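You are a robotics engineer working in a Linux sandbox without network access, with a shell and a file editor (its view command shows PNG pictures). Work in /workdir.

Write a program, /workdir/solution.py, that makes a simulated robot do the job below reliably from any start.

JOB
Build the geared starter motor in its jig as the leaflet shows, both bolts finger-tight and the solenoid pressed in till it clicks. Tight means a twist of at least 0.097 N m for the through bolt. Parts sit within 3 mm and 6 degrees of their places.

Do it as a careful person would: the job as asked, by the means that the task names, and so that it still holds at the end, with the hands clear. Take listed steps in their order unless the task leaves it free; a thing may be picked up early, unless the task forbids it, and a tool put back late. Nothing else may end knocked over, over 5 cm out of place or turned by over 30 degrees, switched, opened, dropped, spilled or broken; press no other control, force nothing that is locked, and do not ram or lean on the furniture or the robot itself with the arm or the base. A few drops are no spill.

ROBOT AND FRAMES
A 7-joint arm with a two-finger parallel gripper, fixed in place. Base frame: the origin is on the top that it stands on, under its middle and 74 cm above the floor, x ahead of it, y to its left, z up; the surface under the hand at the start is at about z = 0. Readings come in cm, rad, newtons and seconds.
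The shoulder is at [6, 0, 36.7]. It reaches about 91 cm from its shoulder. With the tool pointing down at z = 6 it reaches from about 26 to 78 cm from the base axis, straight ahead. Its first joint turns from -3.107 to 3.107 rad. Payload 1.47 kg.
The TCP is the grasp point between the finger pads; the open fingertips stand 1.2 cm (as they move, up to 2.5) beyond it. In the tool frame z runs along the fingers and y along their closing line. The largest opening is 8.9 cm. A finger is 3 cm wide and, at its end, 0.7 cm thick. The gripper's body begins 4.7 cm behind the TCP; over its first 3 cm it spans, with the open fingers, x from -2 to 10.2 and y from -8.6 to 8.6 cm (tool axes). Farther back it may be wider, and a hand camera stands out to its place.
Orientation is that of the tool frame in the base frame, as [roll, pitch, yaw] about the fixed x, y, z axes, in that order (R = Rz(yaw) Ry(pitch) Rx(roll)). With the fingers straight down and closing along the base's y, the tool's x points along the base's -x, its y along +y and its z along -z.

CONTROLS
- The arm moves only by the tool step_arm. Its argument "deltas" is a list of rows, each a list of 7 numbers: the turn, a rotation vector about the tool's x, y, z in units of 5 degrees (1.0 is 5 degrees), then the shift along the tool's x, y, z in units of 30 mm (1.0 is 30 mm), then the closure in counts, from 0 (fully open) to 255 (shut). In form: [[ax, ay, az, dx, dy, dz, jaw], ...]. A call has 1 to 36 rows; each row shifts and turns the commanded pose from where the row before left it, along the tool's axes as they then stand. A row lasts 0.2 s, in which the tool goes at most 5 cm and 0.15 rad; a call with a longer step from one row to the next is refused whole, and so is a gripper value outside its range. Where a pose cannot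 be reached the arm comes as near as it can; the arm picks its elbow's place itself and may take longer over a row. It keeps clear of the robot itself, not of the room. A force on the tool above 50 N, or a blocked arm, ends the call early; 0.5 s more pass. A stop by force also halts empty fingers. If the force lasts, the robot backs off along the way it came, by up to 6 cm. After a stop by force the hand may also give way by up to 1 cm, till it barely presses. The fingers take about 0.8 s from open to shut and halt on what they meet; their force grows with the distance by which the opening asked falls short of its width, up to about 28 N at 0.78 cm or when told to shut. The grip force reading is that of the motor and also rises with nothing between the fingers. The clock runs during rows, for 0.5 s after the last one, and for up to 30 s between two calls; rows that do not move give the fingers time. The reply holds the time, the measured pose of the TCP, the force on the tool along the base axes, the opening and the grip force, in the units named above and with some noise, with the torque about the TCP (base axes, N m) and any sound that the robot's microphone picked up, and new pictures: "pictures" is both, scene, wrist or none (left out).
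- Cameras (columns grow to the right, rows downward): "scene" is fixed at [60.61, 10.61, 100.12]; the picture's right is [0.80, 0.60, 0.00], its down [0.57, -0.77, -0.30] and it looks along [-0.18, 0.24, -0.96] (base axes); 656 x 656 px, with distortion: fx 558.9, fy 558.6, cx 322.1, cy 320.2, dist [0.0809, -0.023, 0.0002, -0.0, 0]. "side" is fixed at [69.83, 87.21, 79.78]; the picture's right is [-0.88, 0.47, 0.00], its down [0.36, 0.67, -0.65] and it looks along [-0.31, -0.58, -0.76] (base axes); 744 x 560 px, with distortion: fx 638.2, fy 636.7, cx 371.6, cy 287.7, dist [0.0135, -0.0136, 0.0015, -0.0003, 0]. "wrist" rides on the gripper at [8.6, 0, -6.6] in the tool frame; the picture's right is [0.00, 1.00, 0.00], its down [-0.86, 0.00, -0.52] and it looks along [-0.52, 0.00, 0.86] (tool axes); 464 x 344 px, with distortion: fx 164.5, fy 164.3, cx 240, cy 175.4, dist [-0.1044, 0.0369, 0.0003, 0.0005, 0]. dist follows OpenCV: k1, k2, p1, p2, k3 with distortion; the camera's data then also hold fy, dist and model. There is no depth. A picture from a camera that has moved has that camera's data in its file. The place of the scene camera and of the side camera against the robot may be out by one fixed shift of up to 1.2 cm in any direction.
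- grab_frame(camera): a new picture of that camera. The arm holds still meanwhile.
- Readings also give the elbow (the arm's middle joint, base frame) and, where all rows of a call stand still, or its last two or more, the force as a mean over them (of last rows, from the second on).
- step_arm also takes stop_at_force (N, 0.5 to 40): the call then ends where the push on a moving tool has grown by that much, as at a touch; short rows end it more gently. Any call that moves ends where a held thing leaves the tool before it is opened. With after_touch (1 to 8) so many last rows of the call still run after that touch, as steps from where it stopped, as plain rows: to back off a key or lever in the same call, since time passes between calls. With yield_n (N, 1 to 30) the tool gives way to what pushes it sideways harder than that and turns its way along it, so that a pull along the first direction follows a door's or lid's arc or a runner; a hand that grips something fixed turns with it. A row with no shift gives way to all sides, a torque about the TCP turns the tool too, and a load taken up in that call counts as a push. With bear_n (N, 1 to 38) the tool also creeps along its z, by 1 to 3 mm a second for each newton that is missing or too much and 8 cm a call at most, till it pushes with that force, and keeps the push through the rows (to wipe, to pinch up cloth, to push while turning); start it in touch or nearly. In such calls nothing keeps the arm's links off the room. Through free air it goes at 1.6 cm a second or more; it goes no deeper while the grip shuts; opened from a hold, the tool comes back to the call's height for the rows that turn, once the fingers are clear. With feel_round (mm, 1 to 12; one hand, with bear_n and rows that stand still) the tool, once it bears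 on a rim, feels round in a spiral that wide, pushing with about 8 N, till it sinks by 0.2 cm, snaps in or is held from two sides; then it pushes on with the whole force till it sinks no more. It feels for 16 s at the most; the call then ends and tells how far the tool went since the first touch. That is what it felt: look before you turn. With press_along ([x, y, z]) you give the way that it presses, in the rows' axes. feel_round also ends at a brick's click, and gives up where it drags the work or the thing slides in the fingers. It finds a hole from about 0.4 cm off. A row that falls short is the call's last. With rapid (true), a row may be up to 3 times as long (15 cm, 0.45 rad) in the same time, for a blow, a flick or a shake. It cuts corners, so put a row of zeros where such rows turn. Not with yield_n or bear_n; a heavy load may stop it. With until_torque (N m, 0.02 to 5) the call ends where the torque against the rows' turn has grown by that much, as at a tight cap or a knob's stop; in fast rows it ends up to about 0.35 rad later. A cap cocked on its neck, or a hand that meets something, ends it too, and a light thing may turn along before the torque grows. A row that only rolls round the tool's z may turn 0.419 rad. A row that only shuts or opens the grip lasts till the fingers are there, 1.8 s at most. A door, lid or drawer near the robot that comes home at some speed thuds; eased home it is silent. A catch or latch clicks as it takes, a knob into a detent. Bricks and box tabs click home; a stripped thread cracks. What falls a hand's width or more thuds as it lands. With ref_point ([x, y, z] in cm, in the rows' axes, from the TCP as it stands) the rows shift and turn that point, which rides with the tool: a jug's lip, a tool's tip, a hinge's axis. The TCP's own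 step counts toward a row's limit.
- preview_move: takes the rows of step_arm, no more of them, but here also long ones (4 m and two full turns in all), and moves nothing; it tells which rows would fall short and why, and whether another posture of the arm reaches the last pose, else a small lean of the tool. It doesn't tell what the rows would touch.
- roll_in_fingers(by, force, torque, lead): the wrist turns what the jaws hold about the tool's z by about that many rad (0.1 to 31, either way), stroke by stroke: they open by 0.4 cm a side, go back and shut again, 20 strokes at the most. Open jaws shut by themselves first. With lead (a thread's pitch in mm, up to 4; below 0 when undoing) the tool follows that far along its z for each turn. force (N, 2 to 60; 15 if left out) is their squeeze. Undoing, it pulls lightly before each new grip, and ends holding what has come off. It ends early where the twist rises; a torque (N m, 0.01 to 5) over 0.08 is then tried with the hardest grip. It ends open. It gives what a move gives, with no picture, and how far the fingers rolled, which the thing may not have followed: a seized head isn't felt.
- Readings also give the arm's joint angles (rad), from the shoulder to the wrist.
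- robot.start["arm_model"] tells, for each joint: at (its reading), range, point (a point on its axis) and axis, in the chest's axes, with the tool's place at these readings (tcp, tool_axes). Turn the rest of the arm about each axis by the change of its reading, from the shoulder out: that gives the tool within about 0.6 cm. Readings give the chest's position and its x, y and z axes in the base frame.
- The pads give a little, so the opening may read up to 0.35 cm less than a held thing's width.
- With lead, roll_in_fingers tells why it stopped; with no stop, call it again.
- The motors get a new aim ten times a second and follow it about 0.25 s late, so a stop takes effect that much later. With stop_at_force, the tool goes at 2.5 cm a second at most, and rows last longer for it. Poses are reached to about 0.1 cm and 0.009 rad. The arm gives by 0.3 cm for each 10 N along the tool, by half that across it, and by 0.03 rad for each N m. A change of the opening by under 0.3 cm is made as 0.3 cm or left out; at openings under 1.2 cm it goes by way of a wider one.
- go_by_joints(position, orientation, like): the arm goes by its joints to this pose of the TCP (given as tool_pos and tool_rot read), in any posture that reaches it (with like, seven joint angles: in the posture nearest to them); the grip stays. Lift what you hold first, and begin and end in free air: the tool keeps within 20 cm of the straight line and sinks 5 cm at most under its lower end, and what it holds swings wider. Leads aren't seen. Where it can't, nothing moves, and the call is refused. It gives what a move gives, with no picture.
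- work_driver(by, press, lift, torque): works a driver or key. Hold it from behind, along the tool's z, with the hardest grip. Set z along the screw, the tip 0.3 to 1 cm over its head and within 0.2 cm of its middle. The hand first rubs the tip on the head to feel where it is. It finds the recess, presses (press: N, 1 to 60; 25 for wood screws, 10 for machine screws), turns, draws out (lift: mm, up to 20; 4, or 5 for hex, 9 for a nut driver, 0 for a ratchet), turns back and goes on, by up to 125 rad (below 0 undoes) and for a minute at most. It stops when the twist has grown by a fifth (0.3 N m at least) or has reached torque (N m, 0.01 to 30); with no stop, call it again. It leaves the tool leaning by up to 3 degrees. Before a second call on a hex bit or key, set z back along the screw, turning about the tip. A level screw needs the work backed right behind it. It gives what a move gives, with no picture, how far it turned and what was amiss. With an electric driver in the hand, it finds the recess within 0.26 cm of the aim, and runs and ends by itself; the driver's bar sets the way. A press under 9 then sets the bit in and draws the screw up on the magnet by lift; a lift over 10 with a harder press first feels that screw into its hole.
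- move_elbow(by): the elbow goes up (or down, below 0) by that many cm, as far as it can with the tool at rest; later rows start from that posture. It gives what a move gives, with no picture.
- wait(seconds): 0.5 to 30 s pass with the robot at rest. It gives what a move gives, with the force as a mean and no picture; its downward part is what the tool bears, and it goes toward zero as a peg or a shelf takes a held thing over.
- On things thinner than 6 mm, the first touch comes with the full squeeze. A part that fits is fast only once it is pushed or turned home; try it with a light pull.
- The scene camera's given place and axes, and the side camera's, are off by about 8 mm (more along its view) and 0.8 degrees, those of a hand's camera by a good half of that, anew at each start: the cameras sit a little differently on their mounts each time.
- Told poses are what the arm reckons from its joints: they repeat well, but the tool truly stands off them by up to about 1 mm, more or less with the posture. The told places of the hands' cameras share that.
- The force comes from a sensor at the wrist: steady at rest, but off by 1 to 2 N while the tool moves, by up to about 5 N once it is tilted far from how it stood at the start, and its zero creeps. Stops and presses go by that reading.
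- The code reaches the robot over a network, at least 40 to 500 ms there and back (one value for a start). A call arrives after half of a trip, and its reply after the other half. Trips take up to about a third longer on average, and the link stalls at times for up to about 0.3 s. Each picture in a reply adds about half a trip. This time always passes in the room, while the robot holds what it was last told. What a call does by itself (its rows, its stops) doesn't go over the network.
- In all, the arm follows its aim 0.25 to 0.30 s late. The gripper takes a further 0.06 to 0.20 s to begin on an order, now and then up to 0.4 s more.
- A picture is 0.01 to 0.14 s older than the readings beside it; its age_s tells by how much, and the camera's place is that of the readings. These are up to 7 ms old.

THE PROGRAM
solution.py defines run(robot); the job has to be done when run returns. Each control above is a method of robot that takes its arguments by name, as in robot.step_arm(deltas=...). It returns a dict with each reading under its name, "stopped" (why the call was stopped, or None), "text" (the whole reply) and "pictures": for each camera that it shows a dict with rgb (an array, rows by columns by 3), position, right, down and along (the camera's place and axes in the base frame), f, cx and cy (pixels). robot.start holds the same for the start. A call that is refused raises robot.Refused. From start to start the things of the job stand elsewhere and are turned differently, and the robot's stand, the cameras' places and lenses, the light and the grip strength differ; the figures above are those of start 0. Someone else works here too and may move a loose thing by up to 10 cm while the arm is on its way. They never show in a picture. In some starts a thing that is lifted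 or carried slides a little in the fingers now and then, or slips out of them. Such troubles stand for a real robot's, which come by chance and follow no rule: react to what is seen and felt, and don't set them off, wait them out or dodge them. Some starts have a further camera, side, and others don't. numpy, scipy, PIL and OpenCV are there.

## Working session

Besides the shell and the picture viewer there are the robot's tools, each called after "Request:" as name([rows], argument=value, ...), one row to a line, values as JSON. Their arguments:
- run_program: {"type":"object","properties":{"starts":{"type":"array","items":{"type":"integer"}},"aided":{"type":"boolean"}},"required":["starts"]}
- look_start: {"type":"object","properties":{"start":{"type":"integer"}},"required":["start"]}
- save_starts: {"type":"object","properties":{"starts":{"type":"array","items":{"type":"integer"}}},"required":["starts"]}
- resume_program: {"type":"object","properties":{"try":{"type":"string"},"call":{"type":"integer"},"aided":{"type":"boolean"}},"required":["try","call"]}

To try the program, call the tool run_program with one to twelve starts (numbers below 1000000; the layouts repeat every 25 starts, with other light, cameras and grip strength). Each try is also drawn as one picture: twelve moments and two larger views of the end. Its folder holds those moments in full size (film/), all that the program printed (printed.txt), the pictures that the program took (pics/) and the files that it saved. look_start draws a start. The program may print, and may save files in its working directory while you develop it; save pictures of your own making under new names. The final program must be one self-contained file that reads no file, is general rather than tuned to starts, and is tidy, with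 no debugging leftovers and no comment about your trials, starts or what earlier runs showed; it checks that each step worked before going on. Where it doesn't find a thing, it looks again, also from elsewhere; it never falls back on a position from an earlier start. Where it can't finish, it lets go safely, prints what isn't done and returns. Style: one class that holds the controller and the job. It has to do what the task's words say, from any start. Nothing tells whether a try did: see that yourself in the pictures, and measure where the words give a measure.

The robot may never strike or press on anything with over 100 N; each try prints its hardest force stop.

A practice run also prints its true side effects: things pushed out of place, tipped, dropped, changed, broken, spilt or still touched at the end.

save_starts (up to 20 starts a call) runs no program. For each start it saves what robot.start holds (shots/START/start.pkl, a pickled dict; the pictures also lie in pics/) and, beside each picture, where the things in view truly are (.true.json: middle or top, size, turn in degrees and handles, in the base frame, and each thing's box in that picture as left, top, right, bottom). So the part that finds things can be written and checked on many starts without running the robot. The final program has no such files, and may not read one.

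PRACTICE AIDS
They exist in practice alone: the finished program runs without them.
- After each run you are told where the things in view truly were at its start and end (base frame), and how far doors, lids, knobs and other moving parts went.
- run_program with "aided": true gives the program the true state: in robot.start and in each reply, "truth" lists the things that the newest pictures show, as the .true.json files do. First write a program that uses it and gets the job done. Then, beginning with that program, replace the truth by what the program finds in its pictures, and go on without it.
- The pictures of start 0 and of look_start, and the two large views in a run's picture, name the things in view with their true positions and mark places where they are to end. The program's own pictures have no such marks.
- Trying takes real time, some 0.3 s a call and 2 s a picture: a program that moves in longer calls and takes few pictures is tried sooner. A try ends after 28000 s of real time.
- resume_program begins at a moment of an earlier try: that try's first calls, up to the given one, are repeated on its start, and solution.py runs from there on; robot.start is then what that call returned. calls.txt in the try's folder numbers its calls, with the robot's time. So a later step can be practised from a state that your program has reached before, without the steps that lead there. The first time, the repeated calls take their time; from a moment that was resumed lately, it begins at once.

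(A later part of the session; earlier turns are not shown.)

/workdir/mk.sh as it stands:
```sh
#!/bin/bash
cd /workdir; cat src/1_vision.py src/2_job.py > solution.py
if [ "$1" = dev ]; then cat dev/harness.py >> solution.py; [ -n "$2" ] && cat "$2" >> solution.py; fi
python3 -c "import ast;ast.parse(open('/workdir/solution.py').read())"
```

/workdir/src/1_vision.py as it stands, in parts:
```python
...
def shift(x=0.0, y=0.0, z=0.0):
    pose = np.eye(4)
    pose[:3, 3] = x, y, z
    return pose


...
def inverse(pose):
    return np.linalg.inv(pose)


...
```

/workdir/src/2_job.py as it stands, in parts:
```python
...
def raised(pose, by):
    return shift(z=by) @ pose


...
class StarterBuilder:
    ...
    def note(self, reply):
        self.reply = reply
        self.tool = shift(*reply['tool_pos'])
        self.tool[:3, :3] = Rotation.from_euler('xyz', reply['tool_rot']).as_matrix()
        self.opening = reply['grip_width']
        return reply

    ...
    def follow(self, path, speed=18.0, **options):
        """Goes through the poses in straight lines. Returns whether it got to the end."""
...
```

```bash
cd /workdir && sed -n 1,175p runs/008_start7/printed.txt | cut -c1-200
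```

```text
  #1 t0.8 step delt=1 p [40.16, 9.94, 35.94] F [-0.2, -0.1, -0.1] Tz 0.01 w 8.88 0.0 q357 [-0.8, -0.5, -2.4]
  #2 grab_frame {'camera': 'scene'}
  #3 t7.8 step delt=29 p [45.91, -12.57, 36.03] F [0.0, 0.1, 0.1] Tz 0.0 w 8.88 0.2 q357 [-0.7, -0.2, 0.2]
  #4 t9.5 go_b p [45.91, -12.59, 36.0] F [-0.2, 0.4, 0.1] Tz 0.02 w 8.88 0.1 q357 [-0.0, 0.0, 0.0]
  #5 t11.7 step delt=8 p [28.53, -8.12, 37.97] F [-0.1, -0.1, -0.5] Tz 0.0 w 8.88 0.0 q357 [-0.0, -0.0, 0.0]
  #6 grab_frame {'camera': 'scene'}
SURVEY {'armature': [28.7, -5.8, 135.2], 'solenoid': [39.7, 5.3, 135.2], 'through bolt 1': [24.1, 3.1, 135.2], 'through bolt 2': [28.6, 7.6, 135.2], 'end cover': [70.8, -30.0, -54.6], 'brush plate': [
  #7 t19.7 step delt=19 p [46.25, -14.53, 22.02] F [-0.3, 0.0, 0.2] Tz 0.0 w 8.88 0.1 q357 [-0.5, 0.0, -2.1]
  #8 t20.5 step delt=1 pict=wrist p [46.23, -14.53, 22.02] F [-0.4, 0.1, 0.0] Tz 0.0 w 8.88 0.2 q357 [-0.5, 0.0, -2.1]
    fit jig 0.89 [ 43.02 -15.2    0.16   0.     0.   135.16] d [0.03 0.07 0.16] 
    fit jig 0.16 [ 39.49 -18.71   0.24   0.     0.   135.31] d [-0.22 -0.14  0.24] 
  #9 t22.4 step delt=6 p [46.79, -17.51, 12.96] F [-0.2, 0.0, 0.0] Tz 0.01 w 8.88 0.1 q357 [-0.4, 0.2, -2.3]
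  #10 t23.2 step delt=1 pict=wrist p [46.79, -17.49, 12.99] F [-0.3, 0.1, 0.0] Tz 0.01 w 8.88 0.0 q357 [-0.4, 0.2, -2.3]
    fit jig 0.88 [ 43.13 -15.15   0.07   0.     0.   135.19] d [0.01 0.04 0.07] 
    fit jig 0.13 [ 39.56 -18.68   0.1    0.     0.   135.19] d [ 0.02 -0.03  0.1 ] 
  #11 t26.6 step delt=13 p [45.87, -12.54, 13.06] F [-0.1, 0.1, -0.1] Tz 0.0 w 8.88 0.0 q357 [-0.7, 0.3, -0.9]
  #12 t27.4 step delt=1 pict=wrist p [45.89, -12.55, 13.07] F [-0.3, 0.0, -0.2] Tz 0.0 w 8.88 0.0 q357 [-0.7, 0.3, -0.9]
    fit jig 0.92 [ 42.83 -14.89   0.12   0.     0.   135.27] d [0.08 0.06 0.12] 
    fit jig 0.19 [ 45.05 -12.61   0.14   0.     0.   135.35] d [-0.03  0.02  0.14] 
  #13 t29.8 step delt=8 p [40.27, -10.45, 21.99] F [-0.5, 0.2, -0.4] Tz -0.01 w 8.88 0.1 q357 [-0.7, -0.3, 0.3]
  #14 t30.6 step delt=1 pict=wrist p [40.29, -10.45, 21.98] F [-0.5, 0.0, 0.1] Tz 0.0 w 8.88 0.0 q357 [-0.7, -0.3, 0.3]
    fit jig 0.93 [ 42.86 -14.62   0.1    0.     0.   135.18] d [ 0.06 -0.08  0.1 ] 
    fit jig 0.22 [ 46.4  -11.01   0.23   0.     0.   135.2 ] d [-0.02  0.12  0.23] 
  #15 t33.1 step delt=8 p [43.37, -8.24, 12.98] F [-0.1, 0.2, -0.1] Tz 0.0 w 8.88 0.1 q357 [-0.7, 0.2, 0.7]
  #16 t33.9 step delt=1 pict=wrist p [43.38, -8.24, 13.0] F [-0.1, 0.1, -0.1] Tz 0.0 w 8.88 0.0 q357 [-0.7, 0.2, 0.7]
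    fit jig 0.89 [ 43.02 -14.52   0.06   0.     0.   135.13] d [ 0.03 -0.04  0.06] 
    fit jig 0.16 [ 45.9  -11.65  -0.26   0.     0.   136.07] d [ 0.07  0.14 -0.26] 
  #17 t37.3 step delt=13 p [45.92, -12.52, 13.03] F [0.0, 0.1, -0.1] Tz 0.01 w 8.88 0.1 q357 [-0.9, 0.5, 1.8]
  #18 t38.1 step delt=1 pict=wrist p [45.92, -12.53, 13.04] F [-0.1, 0.2, 0.1] Tz 0.0 w 8.88 0.0 q357 [-0.9, 0.5, 1.8]
    fit jig 0.89 [ 43.43 -14.65   0.1    0.     0.   135.21] d [-0.05  0.05  0.1 ] 
    fit jig 0.16 [ 46.12 -12.11   0.13   0.     0.   134.58] d [0.18 0.01 0.13] 
  #19 t40.1 step delt=6 p [50.5, -8.72, 21.98] F [-0.1, -0.1, -0.3] Tz 0.0 w 8.88 0.0 q357 [-1.0, 0.2, 2.1]
  #20 t40.9 step delt=1 pict=wrist p [50.49, -8.74, 21.96] F [-0.5, -0.3, -0.3] Tz 0.0 w 8.88 0.1 q357 [-1.0, 0.2, 2.1]
    fit jig 0.94 [ 43.48 -14.76   0.13   0.     0.   135.16] d [-0.05 -0.05  0.13] 
    fit jig 0.22 [ 47.05 -11.34   0.2    0.     0.   134.36] d [ 0.07 -0.05  0.2 ] 
CAL mount [-0.098 -0.293 -0.062] [0.002 0.008 0.005] jig [ 43.14 -14.83   0.     0.     0.   135.13] err 0.22
== pick drive shaft after call 20
    grasp [-0.137 33.338  7.762 -0.524 -0.     0.     0.   ]
  #21 t45.7 step delt=16 p [39.08, -4.45, 14.28] F [-0.2, -0.1, 0.2] Tz -0.01 w 6.01 0.1 q357 [-1.1, -0.2, 0.7]
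  #22 t46.5 step delt=1 pict=wrist p [39.09, -4.49, 14.26] F [-0.4, 0.3, 0.1] Tz -0.01 w 6.01 0.1 q357 [-1.1, -0.2, 0.7]
    fit drive shaft 0.83 [ 39.07  -4.59  -0.     0.     0.   -12.34] d [ 0.03 -0.04 -0.  ] truth [39.0, -4.5, 3.5] foot 0.0 yaw 108.0 tilt 0
    grasp [-0.138 33.388  7.762 -0.524 -0.     0.     0.   ]
  #23 t47.8 step delt=2 p [39.02, -4.59, 10.28] F [-0.1, 0.0, 0.1] Tz 0.02 w 6.01 0.1 q357 [-0.9, 0.4, 0.2]
  #24 t48.6 step delt=1 p [39.01, -4.6, 10.26] F [-0.4, -0.1, 0.0] Tz 0.01 w 6.01 0.1 q357 [-0.9, 0.4, 0.2]
  #25 t49.4 step delt=1 p [39.2, -4.6, 10.39] F [-0.2, 0.0, -0.1] Tz 0.01 w 6.01 0.1 q357 [-0.9, 0.4, 0.2]
  #26 t50.2 step delt=1 p [39.02, -4.57, 10.26] F [-0.4, 0.2, -0.1] Tz 0.0 w 6.01 0.0 q357 [-0.9, 0.4, 0.2]
  #27 t51.8 step delt=5 stop=6 p [39.06, -4.64, 7.71] F [-0.4, 0.0, 0.0] Tz 0.0 w 6.01 0.1 q357 [-0.7, 0.7, 0.0]
  #28 t52.6 step delt=1 pict=wrist p [39.03, -4.62, 7.72] F [-0.4, 0.0, -0.2] Tz 0.0 w 6.01 0.0 q357 [-0.7, 0.7, 0.0]
    fit drive shaft 0.69 [ 39.06  -4.55  -0.05   0.     0.   -12.88] d [-0.01  0.05 -0.05] truth [39.0, -4.5, 3.5] foot 0.0 yaw 108.0 tilt 0
  #29 t54.6 step delt=2 p [39.05, -4.62, 7.73] F [-0.4, 0.1, 0.2] Tz 0.01 w 4.28 27.2 q357 [-0.7, 0.7, 0.0]
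  #30 t55.6 step delt=2 p [39.05, -4.62, 7.73] F [-0.2, 0.2, -0.2] Tz -0.01 w 4.28 28.2 q357 [-0.7, 0.7, 0.0]
  #31 t56.4 step delt=1 pict=wrist p [39.05, -4.62, 7.73] F [-0.2, 0.3, 0.0] Tz 0.0 w 4.28 27.9 q357 [-0.7, 0.7, 0.0]
    fit drive shaft 0.63 [ 39.04  -4.52  -0.05   0.5   -0.2  -12.14] d [-0.02  0.03 -0.  ] truth [39.0, -4.6, 3.5] foot 0.0 yaw 108.0 tilt 1
    in hand [-0.03  0.07 -7.78  0.49 -0.14 25.74]
  #32 t57.5 step delt=2 p [38.99, -4.58, 8.73] F [-0.4, -0.1, -3.0] Tz -0.02 w 4.28 28.0 q357 [-0.8, 0.6, 0.1]
  #33 t58.8 step delt=4 p [38.97, -4.58, 14.73] F [-0.1, -0.1, -2.9] Tz 0.0 w 4.28 27.9 q357 [-1.2, -0.3, 0.8]
== place drive shaft after call 33
  #34 t60.7 step delt=6 p [43.24, -14.93, 15.32] F [-0.5, -0.1, -2.6] Tz 0.0 w 4.28 27.7 q357 [-2.0, -0.5, 0.2]
  #35 t61.5 step delt=1 pict=wrist p [43.21, -14.9, 15.33] F [-0.2, -0.1, -2.8] Tz 0.0 w 4.28 28.1 q357 [-2.0, -0.5, 0.2]
    fit drive shaft 0.62 [ 43.15 -14.91   7.55   0.08   0.17  14.38] d [-0.02 -0.04 -0.  ] truth [43.1, -14.8, 11.0] foot 7.5 yaw 135.0 tilt 1
    in hand [-0.04  0.03 -7.78  0.37  0.07 24.98]
    fit jig 0.94 [ 43.16 -14.92   0.03   0.     0.   135.13] d [ 0.02 -0.09  0.03] 
  #36 t62.6 step delt=2 p [43.21, -14.89, 14.28] F [-0.5, -0.1, -2.7] Tz 0.01 w 4.28 28.2 q357 [-2.0, -0.5, 0.2]
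  #37 t63.4 step delt=1 p [43.18, -14.89, 14.32] F [-0.2, -0.1, -2.7] Tz 0.01 w 4.28 27.7 q357 [-2.0, -0.5, 0.2]
  #38 t64.2 step delt=1 p [43.2, -14.94, 14.34] F [-0.2, 0.1, -2.6] Tz 0.0 w 4.28 27.9 q357 [-2.0, -0.5, 0.2]
  #39 t64.9 step delt=1 p [43.2, -14.94, 14.25] F [-0.2, -0.1, -2.6] Tz 0.01 w 4.28 28.6 q357 [-2.0, -0.5, 0.2]
  #40 t70.7 step delt=27 stop=4 p [43.23, -14.91, 8.78] F [0.0, -0.3, -2.5] Tz 0.01 w 4.28 27.7 q357 [-2.3, -0.8, 0.4] stopped in row 26: the force on the tool changed by as much as was asked; the com
  #41 t71.6 step delt=2 p [43.24, -14.91, 8.79] F [-0.3, 0.0, -2.7] Tz 0.01 w 4.28 27.8 q357 [-2.3, -0.8, 0.4]
  #42 t72.4 step delt=1 pict=wrist p [43.24, -14.91, 8.79] F [-0.3, -0.2, -2.7] Tz 0.01 w 4.28 28.5 q357 [-2.3, -0.8, 0.4]
  #43 t73.9 step delt=2 p [43.24, -14.91, 8.79] F [-0.7, 0.1, 0.1] Tz 0.0 w 5.25 0.0 q357 [-2.3, -0.8, 0.4]
  #44 t75.3 step delt=4 p [43.19, -14.92, 12.79] F [0.1, 0.0, -0.2] Tz 0.0 w 5.25 0.0 q357 [-2.1, -0.6, 0.3]
  #45 t76.0 step delt=1 pict=wrist p [43.22, -14.92, 12.82] F [-0.1, -0.3, 0.0] Tz 0.0 w 5.25 0.1 q357 [-2.1, -0.6, 0.3]
    fit jig 0.95 [ 43.17 -14.91   0.05   0.     0.   135.1 ] d [ 0.04 -0.08  0.05] 
    fit drive shaft 0.88 [ 43.2  -14.9    1.02   0.26  -0.11  16.15] d [0.03 0.01 0.17] truth [43.1, -14.9, 4.5] foot 1.0 yaw 136.0 tilt 0
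BUILT drive shaft [  -0.02   -0.03    0.97   -0.26   -0.1  -118.96]
== pick planet gear 1 after call 45
    grasp [-0.232 54.716  2.749  0.265 -0.    -0.     0.   ]
  #46 t79.8 step delt=8 p [59.35, -12.62, 8.63] F [-0.2, -0.1, -0.1] Tz 0.01 w 3.23 0.0 q357 [-2.4, -0.8, 0.3]
  #47 t81.3 step delt=1 pict=wrist p [59.26, -12.53, 8.51] F [-0.3, -0.1, 0.0] Tz 0.0 w 3.23 0.1 q357 [-2.4, -0.8, 0.3]
    fit planet gear 0.91 [ 60.   -12.64   0.     0.     0.   135.13] d [0.04 0.01 0.  ] truth [60.0, -12.6, 0.5] foot 0.0 yaw 114.0 tilt 0
    grasp [-0.23  54.758  2.749  0.    -0.    -0.     0.   ]
  #48 t82.8 step delt=3 p [59.37, -12.48, 4.54] F [-0.4, -0.3, -0.4] Tz -0.01 w 3.23 0.1 q357 [-2.5, -0.9, 0.5]
  #49 t83.6 step delt=1 p [59.32, -12.47, 4.41] F [-0.5, 0.0, -0.1] Tz 0.0 w 3.23 0.0 q357 [-2.5, -0.9, 0.5]
  #50 t84.4 step delt=1 p [59.32, -12.48, 4.54] F [-0.6, 0.1, -0.1] Tz 0.0 w 3.23 0.0 q357 [-2.5, -0.9, 0.5]
  #51 t85.2 step delt=1 p [59.32, -12.47, 4.53] F [-0.3, 0.1, -0.2] Tz 0.0 w 3.23 0.0 q357 [-2.5, -0.9, 0.5]
  #52 t86.6 step delt=4 stop=6 p [59.35, -12.48, 2.72] F [-0.2, -0.1, -0.1] Tz 0.0 w 3.23 0.0 q357 [-2.5, -0.9, 0.6]
  #53 t87.4 step delt=1 pict=wrist p [59.32, -12.5, 2.74] F [-0.1, -0.3, -0.2] Tz -0.01 w 3.23 0.0 q357 [-2.5, -0.9, 0.6]
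    fit planet gear 0.88 [ 60.   -12.64   0.01   0.     0.   135.13] d [0.   0.   0.01] truth [60.0, -12.6, 0.5] foot 0.0 yaw 114.0 tilt 0
  #54 t88.8 step delt=2 p [59.33, -12.5, 2.74] F [-0.3, -0.1, 0.1] Tz -0.01 w 1.64 27.6 q357 [-2.5, -0.9, 0.6]
  #55 t89.8 step delt=2 p [59.33, -12.5, 2.74] F [-0.2, -0.3, 0.1] Tz -0.01 w 1.64 27.7 q357 [-2.5, -0.9, 0.6]
  #56 t90.6 step delt=1 pict=wrist p [59.33, -12.5, 2.74] F [0.0, -0.2, -0.1] Tz -0.01 w 1.64 27.8 q357 [-2.5, -0.9, 0.6]
    fit planet gear 0.83 [ 60.01 -12.68   0.01   0.04   0.   135.13] d [ 0.01 -0.03 -0.  ] truth [60.0, -12.6, 0.5] foot 0.0 yaw 115.0 tilt 0
    in hand [  0.68  -0.    -2.74   0.24   0.41 148.71]
  #57 t91.7 step delt=2 p [59.29, -12.51, 3.64] F [-0.1, -0.2, -0.6] Tz 0.0 w 1.64 28.0 q357 [-2.5, -0.9, 0.6]
  #58 t93.1 step delt=4 p [59.18, -12.53, 9.72] F [-0.4, 0.0, -0.2] Tz 0.0 w 1.64 28.2 q357 [-2.4, -0.8, 0.5]
== place planet gear 1 after call 58
  #59 t97.6 step delt=19 p [45.06, -14.78, 11.92] F [-0.2, 0.1, -0.5] Tz 0.0 w 1.64 28.1 q357 [-2.6, -0.3, 2.2]
  #60 t98.4 step delt=1 pict=wrist p [45.06, -14.77, 11.91] F [0.1, 0.0, -0.2] Tz 0.01 w 1.64 27.6 q357 [-2.6, -0.3, 2.2]
    fit planet gear 0.66 [ 44.59 -15.26   9.18   0.21  -0.25  15.49] d [0.01 0.01 0.  ] truth [44.5, -15.3, 9.7] foot 9.2 yaw -5.0 tilt 0
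    in hand [  0.67   0.    -2.73   0.24   0.44 148.71]
    fit jig 0.91 [ 43.19 -14.89   0.08   0.     0.   135.17] d [ 0.05 -0.06  0.08] 
  #61 t99.2 step delt=1 p [44.95, -14.75, 11.18] F [-0.3, -0.2, 0.0] Tz 0.01 w 1.64 28.1 q357 [-2.6, -0.4, 2.2]
  #62 t100.0 step delt=1 p [45.12, -14.75, 11.07] F [-0.1, -0.2, -0.2] Tz 0.0 w 1.64 28.1 q357 [-2.6, -0.4, 2.2]
  #63 t100.8 step delt=1 p [44.93, -14.76, 11.16] F [-0.3, 0.1, -0.2] Tz 0.0 w 1.64 27.8 q357 [-2.6, -0.4, 2.2]
  #64 t101.6 step delt=1 p [44.99, -14.71, 11.14] F [-0.1, -0.2, 0.0] Tz 0.0 w 1.64 28.1 q357 [-2.6, -0.4, 2.2]
  #65 t103.8 step delt=9 stop=4 p [45.0, -14.72, 9.74] F [-0.9, 0.3, 1.0] Tz 0.0 w 1.64 28.3 q357 [-2.7, -0.4, 2.3] stopped in row 8: the force on the tool changed by as much as was asked; the command
  #66 t104.8 step delt=2 p [45.0, -14.72, 9.74] F [0.1, 0.0, 0.0] Tz 0.01 w 1.64 27.8 q357 [-2.7, -0.4, 2.3]
  #67 t105.6 step delt=1 pict=wrist p [44.99, -14.72, 9.74] F [-0.2, -0.3, 0.1] Tz 0.01 w 1.64 27.2 q357 [-2.7, -0.4, 2.3]
  #68 t107.2 step delt=2 p [44.99, -14.72, 9.73] F [-0.2, -0.2, 0.0] Tz 0.01 w 2.44 0.1 q357 [-2.7, -0.4, 2.3]
  #69 t108.4 step delt=3 p [44.94, -14.65, 12.96] F [0.0, -0.1, 0.1] Tz 0.0 w 2.44 0.1 q357 [-2.6, -0.3, 2.2]
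  #70 t109.2 step delt=1 pict=wrist p [44.98, -14.65, 12.95] F [-0.2, -0.4, 0.0] Tz 0.0 w 2.44 0.1 q357 [-2.6, -0.3, 2.2]
    fit jig 0.93 [ 43.2  -14.88   0.07   0.     0.   135.18] d [ 0.06 -0.05  0.07] 
    fit planet gear 0.86 [ 44.52 -15.22   6.95   0.14  -0.17  15.18] d [-0.01 -0.    0.09] truth [44.4, -15.3, 7.5] foot 7.0 yaw -6.0 tilt 0
BUILT planet gear 1 [  -1.18   -0.69    6.89   -0.22    0.02 -120.  ]
== pick planet gear 2 after call 70
    grasp [-0.241 71.718  2.892  0.    -0.    -0.105  0.   ]
  #71 t114.8 step delt=20 p [75.69, -17.13, 8.63] F [-0.4, 0.0, 0.1] Tz 0.01 w 3.23 0.0 q357 [-2.4, -0.8, 0.3]
  #72 t115.6 step delt=1 pict=wrist p [75.68, -17.1, 8.61] F [-0.1, -0.2, 0.1] Tz 0.01 w 3.23 0.1 q357 [-2.4, -0.8, 0.3]
    fit planet gear 0.91 [ 76.6  -17.47   0.     0.     0.   135.13] d [0.02 0.02 0.  ] truth [76.6, -17.4, 0.5] foot 0.0 yaw 141.0 tilt 0
    grasp [-0.243 71.768  2.892 -0.    -0.    -0.105  0.   ]
  #73 t116.8 step delt=2 p [75.67, -17.26, 4.75] F [0.1, -0.1, 0.3] Tz 0.0 w 3.23 0.0 q357 [-2.4, -0.8, 0.3]
  #74 t117.6 step delt=1 p [75.61, -17.28, 4.58] F [-0.2, 0.3, 0.0] Tz 0.0 w 3.23 0.0 q357 [-2.4, -0.8, 0.3]
  #75 t118.6 step delt=1 p [75.68, -17.18, 4.56] F [-0.1, 0.0, 0.0] Tz 0.0 w 3.23 0.0 q357 [-2.5, -0.8, 0.3]
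  #76 t119.4 step delt=1 p [75.61, -17.23, 4.64] F [-0.2, -0.2, 0.4] Tz 0.0 w 3.23 0.2 q357 [-2.5, -0.8, 0.3]
  #77 t120.8 step delt=4 stop=6 p [75.72, -17.36, 2.92] F [0.1, -0.1, 0.1] Tz 0.0 w 3.23 0.0 q357 [-2.5, -0.8, 0.3]
  #78 t121.6 step delt=1 pict=wrist p [75.72, -17.33, 2.92] F [0.0, -0.3, 0.2] Tz 0.0 w 3.23 0.1 q357 [-2.5, -0.8, 0.3]
    fit planet gear 0.81 [ 76.61 -17.45   0.04   0.     0.   135.13] d [0.01 0.02 0.04] truth [76.6, -17.4, 0.5] foot 0.0 yaw 141.0 tilt 0
  #79 t123.0 step delt=2 p [75.72, -17.33, 2.92] F [0.1, -0.2, 0.2] Tz 0.0 w 1.6 28.2 q357 [-2.5, -0.8, 0.3]
  #80 t124.0 step delt=2 p [75.72, -17.33, 2.92] F [0.3, -0.1, 0.1] Tz -0.01 w 1.6 28.1 q357 [-2.5, -0.8, 0.3]
  #81 t124.8 step delt=1 pict=wrist p [75.72, -17.33, 2.92] F [0.0, -0.1, 0.4] Tz 0.0 w 1.6 28.2 q357 [-2.5, -0.8, 0.3]
    fit planet gear 0.91 [ 76.58 -17.56   0.04   0.04  -0.   135.13] d [-0.03 -0.12  0.  ] truth [76.6, -17.6, 0.5] foot 0.0 yaw 140.0 tilt 0
    in hand [  0.58   0.    -2.96   0.53   6.14 148.79]
  #82 t125.8 step delt=2 p [75.76, -17.36, 3.97] F [-0.3, -0.1, 0.1] Tz 0.0 w 1.6 27.6 q357 [-2.5, -0.8, 0.3]
  #83 t127.2 step delt=4 p [75.65, -17.36, 9.86] F [-0.3, 0.0, -0.4] Tz 0.01 w 1.6 27.6 q357 [-2.4, -0.8, 0.3]
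== place planet gear 2 after call 83
  #84 t130.7 step delt=14 p [41.46, -16.2, 12.05] F [-0.3, 0.1, -0.1] Tz 0.0 w 1.6 28.0 q357 [-1.9, -0.9, -0.4]
  #85 t131.5 step delt=1 pict=wrist p [41.5, -16.23, 12.07] F [0.0, 0.2, -0.1] Tz 0.0 w 1.6 28.4 q357 [-1.9, -0.9, -0.4]
    fit planet gear 0.56 [ 42.32 -15.81   9.19  -0.39  -0.3  179.99] d [0.03 0.   0.  ] truth [42.3, -15.7, 9.8] foot 9.2 yaw -175.0 tilt 0
    in hand [  0.6   -0.01  -2.96   0.51   6.13 148.79]
    fit jig 0.93 [ 43.16 -14.94   0.01   0.     0.   135.12] d [ 0.03 -0.11  0.01] 
  #86 t132.4 step delt=1 p [41.48, -16.41, 11.19] F [-0.1, 0.0, 0.0] Tz 0.0 w 1.6 27.8 q357 [-2.0, -0.9, -0.4]
  #87 t133.2 step delt=1 p [41.43, -16.3, 11.22] F [0.1, -0.2, -0.2] Tz 0.01 w 1.6 28.1 q357 [-2.0, -0.9, -0.4]
  #88 t134.0 step delt=1 p [41.37, -16.39, 11.2] F [-0.1, -0.2, -0.2] Tz 0.0 w 1.6 28.2 q357 [-2.0, -0.9, -0.4]
  #89 t134.8 step delt=1 p [41.52, -16.43, 11.2] F [-0.1, -0.1, -0.3] Tz 0.01 w 1.6 27.7 q357 [-2.0, -0.9, -0.4]
  #90 t136.1 step delt=9 stop=4 p [41.54, -16.39, 10.74] F [0.0, 0.0, 0.0] Tz 0.01 w 1.6 27.3 q357 [-2.0, -0.9, -0.4] stopped in row 4: the force on the tool changed by as much as was asked; the comma
  #91 t137.1 step delt=2 p [41.53, -16.38, 10.74] F [-0.2, -0.2, -0.2] Tz 0.01 w 1.6 27.9 q357 [-2.0, -0.9, -0.4]
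  #92 t137.9 step delt=1 pict=wrist p [41.53, -16.38, 10.74] F [-0.2, -0.1, 0.0] Tz 0.01 w 1.6 27.8 q357 [-2.0, -0.9, -0.4]
  #93 t139.2 step delt=2 p [41.53, -16.38, 10.73] F [-0.2, -0.1, 0.2] Tz 0.01 w 2.39 0.0 q357 [-2.0, -0.9, -0.4]
  #94 t140.3 step delt=3 p [41.47, -16.38, 14.04] F [-0.2, 0.0, -0.1] Tz 0.0 w 2.39 0.2 q357 [-1.8, -0.8, -0.4]
  #95 t141.1 step delt=1 pict=wrist p [41.49, -16.36, 14.02] F [-0.2, -0.1, -0.1] Tz 0.0 w 2.39 0.1 q357 [-1.8, -0.8, -0.4]
    fit jig 0.96 [ 43.16 -14.93   0.02   0.     0.   135.1 ] d [ 0.02 -0.1   0.02] 
    fit planet gear 0.76 [  42.07  -15.94    6.95    0.06    0.06 -179.9 ] d [-0.17 -0.02  0.14] truth [42.1, -15.8, 7.5] foot 7.0 yaw 158.0 tilt 0
BUILT planet gear 2 [ 0.05  1.49  6.94  0.   -0.09 45.  ]
== pick planet gear 3 after call 95
    grasp [-0.348 53.909  2.749  1.058 -0.    -0.     0.   ]
  #96 t144.1 step delt=9 p [56.7, -18.43, 8.46] F [-0.4, 0.2, -0.2] Tz 0.0 w 3.19 0.0 q357 [-2.2, -1.0, -0.5]
  #97 t144.8 step delt=1 pict=wrist p [56.67, -18.38, 8.45] F [-0.2, -0.1, 0.0] Tz 0.0 w 3.19 0.1 q357 [-2.2, -1.0, -0.5]
    fit planet gear 0.91 [ 57.22 -18.05  -0.     0.     0.   135.13] d [ 0.03  0.01 -0.  ] truth [57.2, -18.0, 0.5] foot 0.0 yaw 8.0 tilt 0
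    grasp [-0.35  53.962  2.749  1.058 -0.    -0.     0.   ]
  #98 t146.1 step delt=2 p [56.73, -18.47, 4.5] F [0.1, 0.1, 0.2] Tz -0.01 w 3.19 0.1 q357 [-2.3, -1.0, -0.4]
  #99 t146.9 step delt=1 p [56.73, -18.46, 4.47] F [0.1, 0.0, 0.1] Tz 0.0 w 3.19 0.0 q357 [-2.3, -1.0, -0.4]
  #100 t147.7 step delt=1 p [56.61, -18.57, 4.57] F [-0.1, 0.1, -0.2] Tz 0.0 w 3.19 0.1 q357 [-2.3, -1.0, -0.4]
  #101 t148.5 step delt=1 p [56.77, -18.53, 4.46] F [-0.2, 0.1, 0.0] Tz 0.01 w 3.19 0.0 q357 [-2.3, -1.0, -0.4]
  #102 t149.9 step delt=4 stop=6 p [56.65, -18.41, 2.78] F [-0.3, 0.0, 0.1] Tz 0.0 w 3.19 0.1 q357 [-2.3, -1.1, -0.4]
  #103 t150.8 step delt=1 pict=wrist p [56.63, -18.45, 2.68] F [-0.3, -0.1, -0.1] Tz 0.0 w 3.19 0.1 q357 [-2.3, -1.1, -0.4]
    fit planet gear 0.83 [ 57.21 -18.05   0.01   0.     0.   135.13] d [-0.01  0.    0.01] truth [57.2, -18.0, 0.5] foot 0.0 yaw 8.0 tilt 0
  #104 t152.3 step delt=2 p [56.7, -18.48, 2.76] F [-0.1, 0.2, 1.1] Tz 0.0 w 1.6 28.2 q357 [-2.3, -1.1, -0.4]
  #105 t153.3 step delt=2 p [56.7, -18.48, 2.76] F [0.2, 0.2, 1.0] Tz 0.0 w 1.6 28.0 q357 [-2.3, -1.1, -0.4]
  #106 t154.1 step delt=1 pict=wrist p [56.7, -18.48, 2.76] F [0.1, 0.2, 1.0] Tz 0.0 w 1.6 28.1 q357 [-2.3, -1.1, -0.4]
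    fit planet gear 0.77 [ 57.24 -18.04   0.01   0.05  -0.03 135.13] d [ 0.03  0.01 -0.  ] truth [57.2, -18.0, 0.5] foot 0.0 yaw 8.0 tilt 0
    in hand [ 0.69 -0.02 -2.75  0.05  0.18 94.62]
  #107 t155.1 step delt=2 p [56.6, -18.45, 3.78] F [-0.3, 0.1, -0.3] Tz -0.01 w 1.6 27.5 q357 [-2.3, -1.0, -0.4]
  #108 t156.5 step delt=4 p [56.59, -18.44, 9.74] F [-0.4, 0.2, -0.3] Tz -0.01 w 1.6 27.7 q357 [-2.2, -0.9, -0.5]
== place planet gear 3 after call 108
  #109 t161.0 step delt=19 p [42.69, -12.98, 12.0] F [-0.3, 0.5, -0.1] Tz 0.0 w 1.6 27.9 q357 [-2.3, -0.5, 1.4]
```

View /workdir/runs/008_start7/film.png

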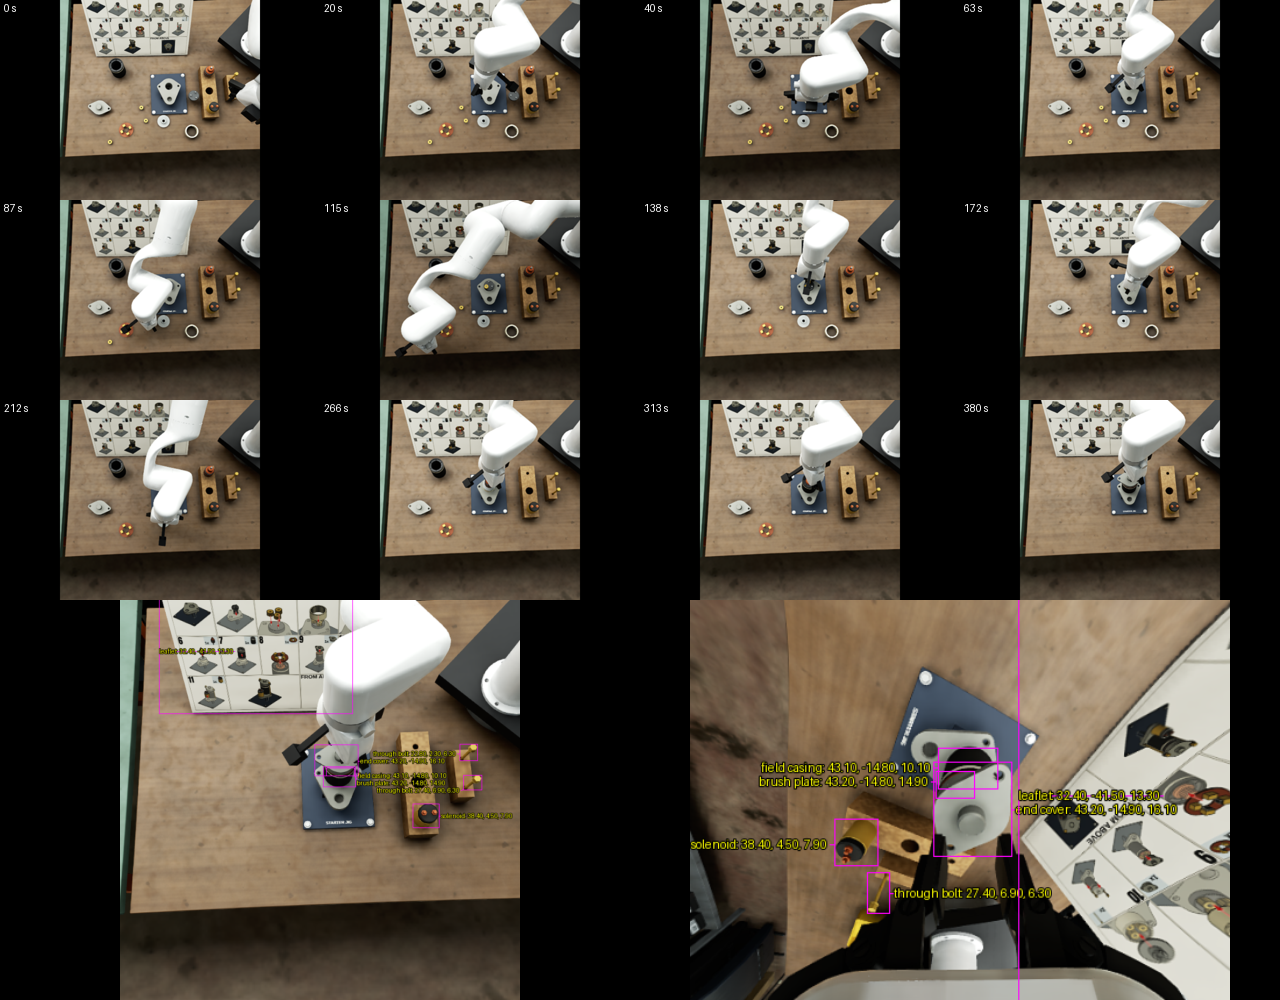

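```bash
cd /workdir && sed -n 176,600p runs/008_start7/printed.txt | grep -E "^==|BUILT|stop=4|in hand|fit [^j]|grasp|END" | cut -c1-170 | sed 's/the force on the tool changed.*//' ; grep -m1 "stopped in" runs/008_start7/printed.txt | cut -c100-; python3 -c "
import pickle;s=pickle.load(open('shots/7/start.pkl','rb'));print(s['arm_model'])"
```

```text
    fit planet gear 0.89 [ 42.82 -13.64   9.24   0.31   0.    15.43] d [ 0.02  0.02 -0.  ] truth [42.8, -13.6, 9.7] foot 9.2 yaw -112.0 tilt 1
    in hand [ 0.67  0.01 -2.75  0.09  0.13 94.62]
  #115 t167.5 step delt=10 stop=4 p [42.67, -12.94, 9.73] F [-0.1, 0.2, 0.2] Tz 0.01 w 1.6 28.1 q357 [-2.4, -0.6, 1.5] stopped in row 8: 
    fit planet gear 0.71 [ 42.75 -13.58   6.86   0.02  -0.12  15.1 ] d [-0.05  0.04  0.01] truth [42.7, -13.6, 7.5] foot 7.0 yaw -113.0 tilt 0
BUILT planet gear 3 [   1.22   -0.64    6.81   -0.1     0.08 -120.  ]
== pick ring gear after call 120
    grasp [ 0.107 44.392  2.994 -0.    -0.    -0.     0.   ]
    fit ring gear 0.97 [ 50.24   4.66  -0.     0.     0.   135.13] d [-0.   -0.04 -0.  ] truth [50.2, 4.7, 1.2] foot 0.0 yaw -94.0 tilt 0
    grasp [ 0.105 44.482  2.994 -0.    -0.    -0.     0.   ]
    fit ring gear 0.93 [ 50.23   4.67  -0.05   0.     0.   135.13] d [-0.01  0.01 -0.05] truth [50.2, 4.7, 1.2] foot 0.0 yaw -94.0 tilt 0
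    fit ring gear 0.86 [ 50.23   4.69  -0.05  -0.     0.18 135.13] d [0.   0.02 0.  ] truth [50.2, 4.7, 1.2] foot 0.0 yaw -94.0 tilt 0
    in hand [  0.03  -0.02  -3.09  -0.08   0.18 129.34]
== place ring gear after call 133
    fit ring gear 0.89 [ 43.15 -14.8    9.42   0.81   0.27  45.06] d [-0.04  0.05  0.  ] truth [43.2, -14.8, 10.7] foot 9.4 yaw 176.0 tilt 0
    in hand [ -0.02  -0.05  -3.09  -0.22   0.72 129.34]
  #140 t201.6 step delt=13 stop=4 p [43.24, -14.82, 9.08] F [-0.3, -0.3, 0.1] Tz -0.01 w 5.31 27.5 q357 [-2.5, -0.7, 1.6] stopped in row 13: 
    fit ring gear 0.85 [ 43.21 -14.89   5.94   0.12   0.27  45.06] d [ 0.04  0.02 -0.11] truth [43.2, -14.8, 7.2] foot 6.0 yaw 177.0 tilt 0
BUILT ring gear [ -0.01  -0.04   5.89   0.1   -0.28 -90.  ]
== pick gear shield after call 145
    grasp [-0.14  49.376  3.073  0.785 -0.    -0.     0.   ]
    fit gear shield 1.00 [ 54.95  -7.03  -0.     0.     0.   135.13] d [ 0.05 -0.01 -0.  ] truth [55.0, -6.9, 0.7] foot 0.0 yaw 88.0 tilt 0
    grasp [-0.143 49.448  3.073  1.047 -0.    -0.     0.   ]
    fit gear shield 0.89 [ 54.95  -7.03  -0.02   0.     0.   135.13] d [-0.   -0.01 -0.02] truth [55.0, -6.9, 0.7] foot 0.0 yaw 88.0 tilt 0
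    fit gear shield 0.83 [ 55.01  -7.04  -0.02  -0.25   0.1  135.13] d [ 0.06 -0.    0.  ] truth [55.0, -6.9, 0.7] foot 0.0 yaw 88.0 tilt 0
    in hand [ 0.06 -0.03 -3.12 -0.04  0.54 83.04]
== place gear shield after call 158
    fit gear shield 0.72 [ 43.16 -14.8   10.15   0.27   0.31  59.95] d [ 0.01 -0.    0.  ] truth [43.2, -14.8, 10.9] foot 10.2 yaw 12.0 tilt 0
    in hand [ 0.08 -0.02 -3.12 -0.08  0.79 83.04]
  #165 t234.8 step delt=6 stop=4 p [43.04, -14.9, 11.18] F [-0.1, 0.2, 0.3] Tz 0.0 w 2.16 27.3 q357 [-2.1, -0.8, 0.6] stopped in row 6: 
    fit gear shield 0.73 [ 43.09 -14.97   8.1    0.01   0.15  60.12] d [-0.05 -0.03 -0.35] truth [43.1, -14.9, 8.8] foot 8.1 yaw 12.0 tilt 0
BUILT gear shield [  0.02   0.06   8.05   0.1   -0.11 -75.  ]
== pick armature after call 170
    grasp [-0.301 22.37  12.196 -0.    -0.     0.     0.   ]
    fit armature 0.88 [ 27.38  -6.68   2.7    0.     0.   135.13] d [ 0.02 -0.04 -0.  ] truth [27.4, -6.6, 7.6] foot 2.7 yaw 135.0 tilt 0
    grasp [-0.303 22.398 12.196  0.    -0.     0.     0.   ]
    fit armature 0.85 [ 27.36  -6.65   2.65   0.     0.   135.13] d [-0.02  0.03 -0.05] truth [27.4, -6.6, 7.6] foot 2.7 yaw 135.0 tilt 0
    fit armature 0.80 [ 27.38  -6.71   2.65  -0.08  -0.07 135.13] d [ 0.02 -0.06 -0.  ] truth [27.4, -6.6, 7.6] foot 2.7 yaw 134.0 tilt 0
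    in hand [  0.03  -0.05  -9.64  -0.15  -0.09 152.54]
== place armature after call 183
    fit armature 0.76 [ 43.08 -14.8   11.31   0.2    0.45 135.12] d [-0.03  0.03 -0.  ] truth [43.1, -14.8, 16.2] foot 11.3 yaw 134.0 tilt 0
    in hand [ -0.01  -0.03  -9.64  -0.15   0.2  152.54]
  #190 t266.1 step delt=18 stop=4 p [43.16, -14.86, 16.66] F [0.0, -0.1, -3.5] Tz 0.01 w 2.21 28.1 q357 [-1.8, -0.5, 0.3] stopped in row 16: 
    fit armature 0.85 [ 42.95 -14.76   7.02   0.4    1.65 135.11] d [-0.18  0.14  0.1 ] truth [43.2, -14.8, 11.9] foot 7.0 yaw 134.0 tilt 0
BUILT armature [ 0.23  0.03  7.    0.88 -1.45  0.  ]
== pick field casing after call 195
    grasp [-0.678 59.005  7.836 -0.    -0.     0.     0.   ]
    fit field casing 0.95 [ 51.92 -37.13   0.     0.     0.   135.13] d [-0.02  0.05  0.  ] truth [51.9, -37.1, 4.1] foot 0.0 yaw 16.0 tilt 0
    grasp [-0.68  59.058  7.836  0.    -0.    -0.     0.   ]
    fit field casing 0.88 [ 51.94 -37.13   0.01   0.     0.   135.13] d [ 0.01 -0.    0.01] truth [51.9, -37.1, 4.1] foot 0.0 yaw 16.0 tilt 0
    fit field casing 0.78 [ 51.93 -37.16   0.01  -0.08   0.15 135.13] d [-0.01 -0.03  0.  ] truth [51.9, -37.1, 4.1] foot 0.0 yaw 16.0 tilt 0
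    in hand [  0.03  -0.08  -7.84  -0.59   0.18 174.54]
== place field casing after call 208
    fit field casing 0.82 [ 43.07 -14.91  18.25  -0.31  -0.1  150.25] d [ 0.01 -0.01 -0.  ] truth [43.1, -14.9, 22.4] foot 18.3 yaw 31.0 tilt 0
    in hand [  0.04  -0.08  -7.84  -0.61  -0.05 174.54]
  #215 t304.5 step delt=36 stop=4 p [42.97, -14.76, 16.59] F [0.0, 0.3, -6.1] Tz 0.0 w 6.19 28.2 q357 [-1.9, -0.3, 0.3]
  #216 t307.8 step delt=14 stop=4 p [43.04, -14.8, 13.87] F [0.6, -1.1, -6.0] Tz -0.01 w 6.19 27.9 q357 [-2.1, -0.5, 0.4] stopped in row 14: 
    fit field casing 0.90 [ 43.12 -14.8    5.97  -0.11   0.13 150.14] d [-0.02  0.12 -0.07] truth [43.1, -14.8, 10.1] foot 6.0 yaw 31.0 tilt 0
BUILT field casing [ 0.1  -0.07  5.93  0.17 -0.01 15.  ]
== pick brush plate after call 221
    grasp [-0.252 64.53   2.769 -0.093 -0.     0.     0.   ]
    fit brush plate 0.91 [  68.54  -16.18   -0.      0.      0.   -109.86] d [-0.04  0.03 -0.  ] truth [68.5, -16.2, 0.7] foot 0.0 yaw 70.0 tilt 0
    grasp [-0.253 64.602  2.769 -0.094 -0.     0.     0.   ]
    fit brush plate 0.89 [  68.55  -16.18   -0.01    0.      0.   -109.83] d [ 0.01  0.   -0.01] truth [68.5, -16.2, 0.7] foot 0.0 yaw 70.0 tilt 0
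    fit brush plate 0.86 [  68.52  -16.18   -0.      0.16    0.33 -109.88] d [-0.03 -0.    0.  ] truth [68.5, -16.2, 0.7] foot 0.0 yaw 70.0 tilt 0
    in hand [ -0.02  -0.03  -2.73   0.06   0.66 -90.05]
== place brush plate after call 234
    fit brush plate 0.68 [  43.2   -14.83   18.37    0.32   -0.28 -134.9 ] d [-0.    0.07  0.  ] truth [43.2, -14.9, 19.1] foot 18.4 yaw 45.0 tilt 1
    in hand [ -0.07   0.02  -2.73   0.22   0.83 -90.1 ]
  #241 t341.2 step delt=16 stop=4 p [43.19, -14.77, 16.9] F [0.2, 0.8, -0.2] Tz -0.01 w 4.81 27.2 q357 [-1.9, -0.2, 0.6] stopped in row 16: 
    fit brush plate 0.92 [  43.24  -14.81   14.22    0.2    -0.33 -134.85] d [ 0.08  0.04 -0.07] truth [43.2, -14.8, 14.9] foot 14.2 yaw 45.0 tilt 0
BUILT brush plate [-0.03 -0.09 14.13 -0.37  0.09 90.1 ]
== pick end cover after call 246
    grasp [-0.454 70.545  4.773 -0.    -0.     0.     0.   ]
    fit end cover 0.92 [ 69.41 -31.01   0.     0.     0.   -54.98] d [-0.  0.  0.] truth [69.4, -31.0, 1.6] foot 0.0 yaw 125.0 tilt 0
    grasp [-0.455 70.584  4.773  0.    -0.    -0.     0.   ]
    fit end cover 0.89 [ 69.41 -31.01  -0.05   0.     0.   -54.79] d [ 0.   -0.   -0.05] truth [69.4, -31.0, 1.6] foot 0.0 yaw 125.0 tilt 0
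    fit end cover 0.90 [ 69.39 -31.07  -0.05   0.04   0.11 -54.72] d [-0.02 -0.06  0.01] truth [69.4, -31.0, 1.6] foot 0.0 yaw 125.0 tilt 0
    in hand [  0.06  -0.02  -4.88   0.19  -0.17 -28.43]
== place end cover after call 259
    fit end cover 0.82 [ 43.13 -14.93  18.42  -0.19   0.19 -44.57] d [ 0.02 -0.    0.  ] truth [43.1, -14.9, 20.1] foot 18.5 yaw 135.0 tilt 0
    in hand [  0.07  -0.02  -4.87   0.14  -0.16 -28.19]
  #266 t374.5 step delt=15 stop=4 p [43.13, -14.89, 19.24] F [-0.2, 0.3, -0.3] Tz -0.01 w 2.16 27.3 q357 [-1.6, -0.3, 0.1] stopped in row 15: the force on the tool change
    fit end cover 0.88 [ 43.21 -14.95  14.43   0.03  -0.38 -45.01] d [ 0.11 -0.03 -0.12] truth [43.2, -14.9, 16.1] foot 14.5 yaw 135.0 tilt 0
BUILT end cover [ -0.1   -0.06  14.38  -0.29   0.25 179.87]
END cpu 15
7 [-2.3, -0.8, 0.4] stopped in row 26: the force on the tool changed by as much as was asked; the commanded pose now lies on the row's line, as far along as the tool got
{'at': [1.28352, -0.62483, -0.83811, 2.37016, -0.47735, 1.25873, -2.43386], 'range': [[-3.05433, 3.05433], [-2.02458, 2.05949], [-3.05433, 3.05433], [-0.05236, 3.15905], [-3.05433, 3.05433], [-1.65806, 3.10669], [-3.05433, 3.05433]], 'point': [[6.0, 0.0, 0.0], [6.0, 0.0, 0.0], [1.14, -16.44, 23.77], [5.69, -14.81, 25.82], [34.38, 5.04, 21.8], [34.38, 5.04, 21.8], [40.15, 9.96, 12.09]], 'axis': [[0.0, 0.0, 1.0], [-0.959, 0.2834, 0.0], [-0.1658, -0.561, 0.811], [-0.4706, 0.7677, 0.4349], [0.723, 0.618, -0.3087], [-0.6504, 0.7596, -0.0024], [0.0003, -0.0029, -1.0]], 'slides': [False, False, False, False, False, False, False], 'tcp': [40.16, 9.91, -2.89], 'tool_axes': [[-1.0, -0.0004, -0.0003], [-0.0004, 1.0, -0.0029], [0.0003, -0.0029, -1.0]]}
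```

```bash
cd /workdir
cat > dev/x_noise.py <<'E'
def _main(b):
    r=b.robot.r
    b.follow([raised(b.tool,6)])
    cmd=b.tool.copy()
    def mv(d,n=1,**k):
        nonlocal cmd
        loc=np.array(d,float)@cmd[:3,:3]
        o=r.step_arm(deltas=[[0,0,0,*(loc/3/n).tolist(),b.jaw]]*n,**k);b.note(o)
        cmd=shift(*d)@cmd
        e=b.tool@inverse(cmd)
        print(d,n,'err',(b.tool[:3,3]-cmd[:3,3]).round(2),'rot',(Rotation.from_matrix(e[:3,:3]).as_rotvec()*1000).round(0),np.array(o['joint angles']),o['elbow'])
    for i in range(3): mv([0,0,0])
    for i in range(8): mv([0.03,0,0])
    for i in range(8): mv([-0.03,0,0])
    for i in range(8): mv([0,0,-0.2])
    for i in range(3): mv([0,0,0],5)
    for i in range(3):
        mv([0,0,2],2);mv([0,0,-2],10)
    for i in range(2):
        mv([0,0,2],2);mv([0,0,-2],10,stop_at_force=4)
E
./mk.sh dev dev/x_noise.py
```

```text
(no output)
```

Request:
resume_program(try="008_start7", call=271, aided=true)

```text
start 7: the program ran to its end; ended at 425 s after 41 calls; force stops 0; side effects: none; picture: runs/009_start7/film.png
truly, at the start (base frame, cm): drive shaft middle [39.0, -4.5, 3.5], turned 108.0 degrees; planet gear middle [60.0, -12.6, 0.5], turned 114.0 degrees; planet gear middle [76.6, -17.4, 0.5], turned 141.0 degrees; planet gear middle [57.2, -18.0, 0.5], turned 8.0 degrees; ring gear middle [50.2, 4.7, 1.2], turned -94.0 degrees; gear shield middle [55.0, -6.9, 0.7], turned 88.0 degrees; armature middle [27.4, -6.6, 7.6], turned 135.0 degrees; field casing middle [51.9, -37.1, 4.1], turned 16.0 degrees; brush plate middle [68.5, -16.2, 0.7], turned 70.0 degrees; end cover middle [69.4, -31.0, 1.6], turned 125.0 degrees; through bolt middle [27.4, 6.9, 6.3], turned 135.0 degrees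; through bolt middle [22.8, 2.3, 6.3], turned 135.0 degrees; solenoid middle [38.4, 4.5, 7.9], turned 135.0 degrees
truly, at the end (base frame, cm): drive shaft middle [43.2, -14.9, 4.5], turned 136.0 degrees; planet gear middle [44.5, -15.2, 7.5], turned -5.0 degrees; planet gear middle [42.2, -15.8, 7.5], turned 159.0 degrees; planet gear middle [42.8, -13.6, 7.5], turned -113.0 degrees; ring gear middle [43.1, -14.8, 7.2], turned 175.0 degrees; gear shield middle [43.2, -14.8, 8.8], turned 11.0 degrees; armature middle [43.2, -14.8, 11.9], turned 134.0 degrees; field casing middle [43.1, -14.8, 10.1], turned 31.0 degrees; brush plate middle [43.2, -14.8, 14.9], turned 45.0 degrees; end cover middle [43.2, -14.9, 16.1], turned 135.0 degrees; through bolt middle [27.4, 6.9, 6.3], turned 135.0 degrees; through bolt middle [22.8, 2.3, 6.3], turned 135.0 degrees; solenoid middle [38.4, 4.5, 7.9], turned 135.0 degrees; leaflet middle [32.4, -41.5, 13.3], turned 134.0 degrees
```

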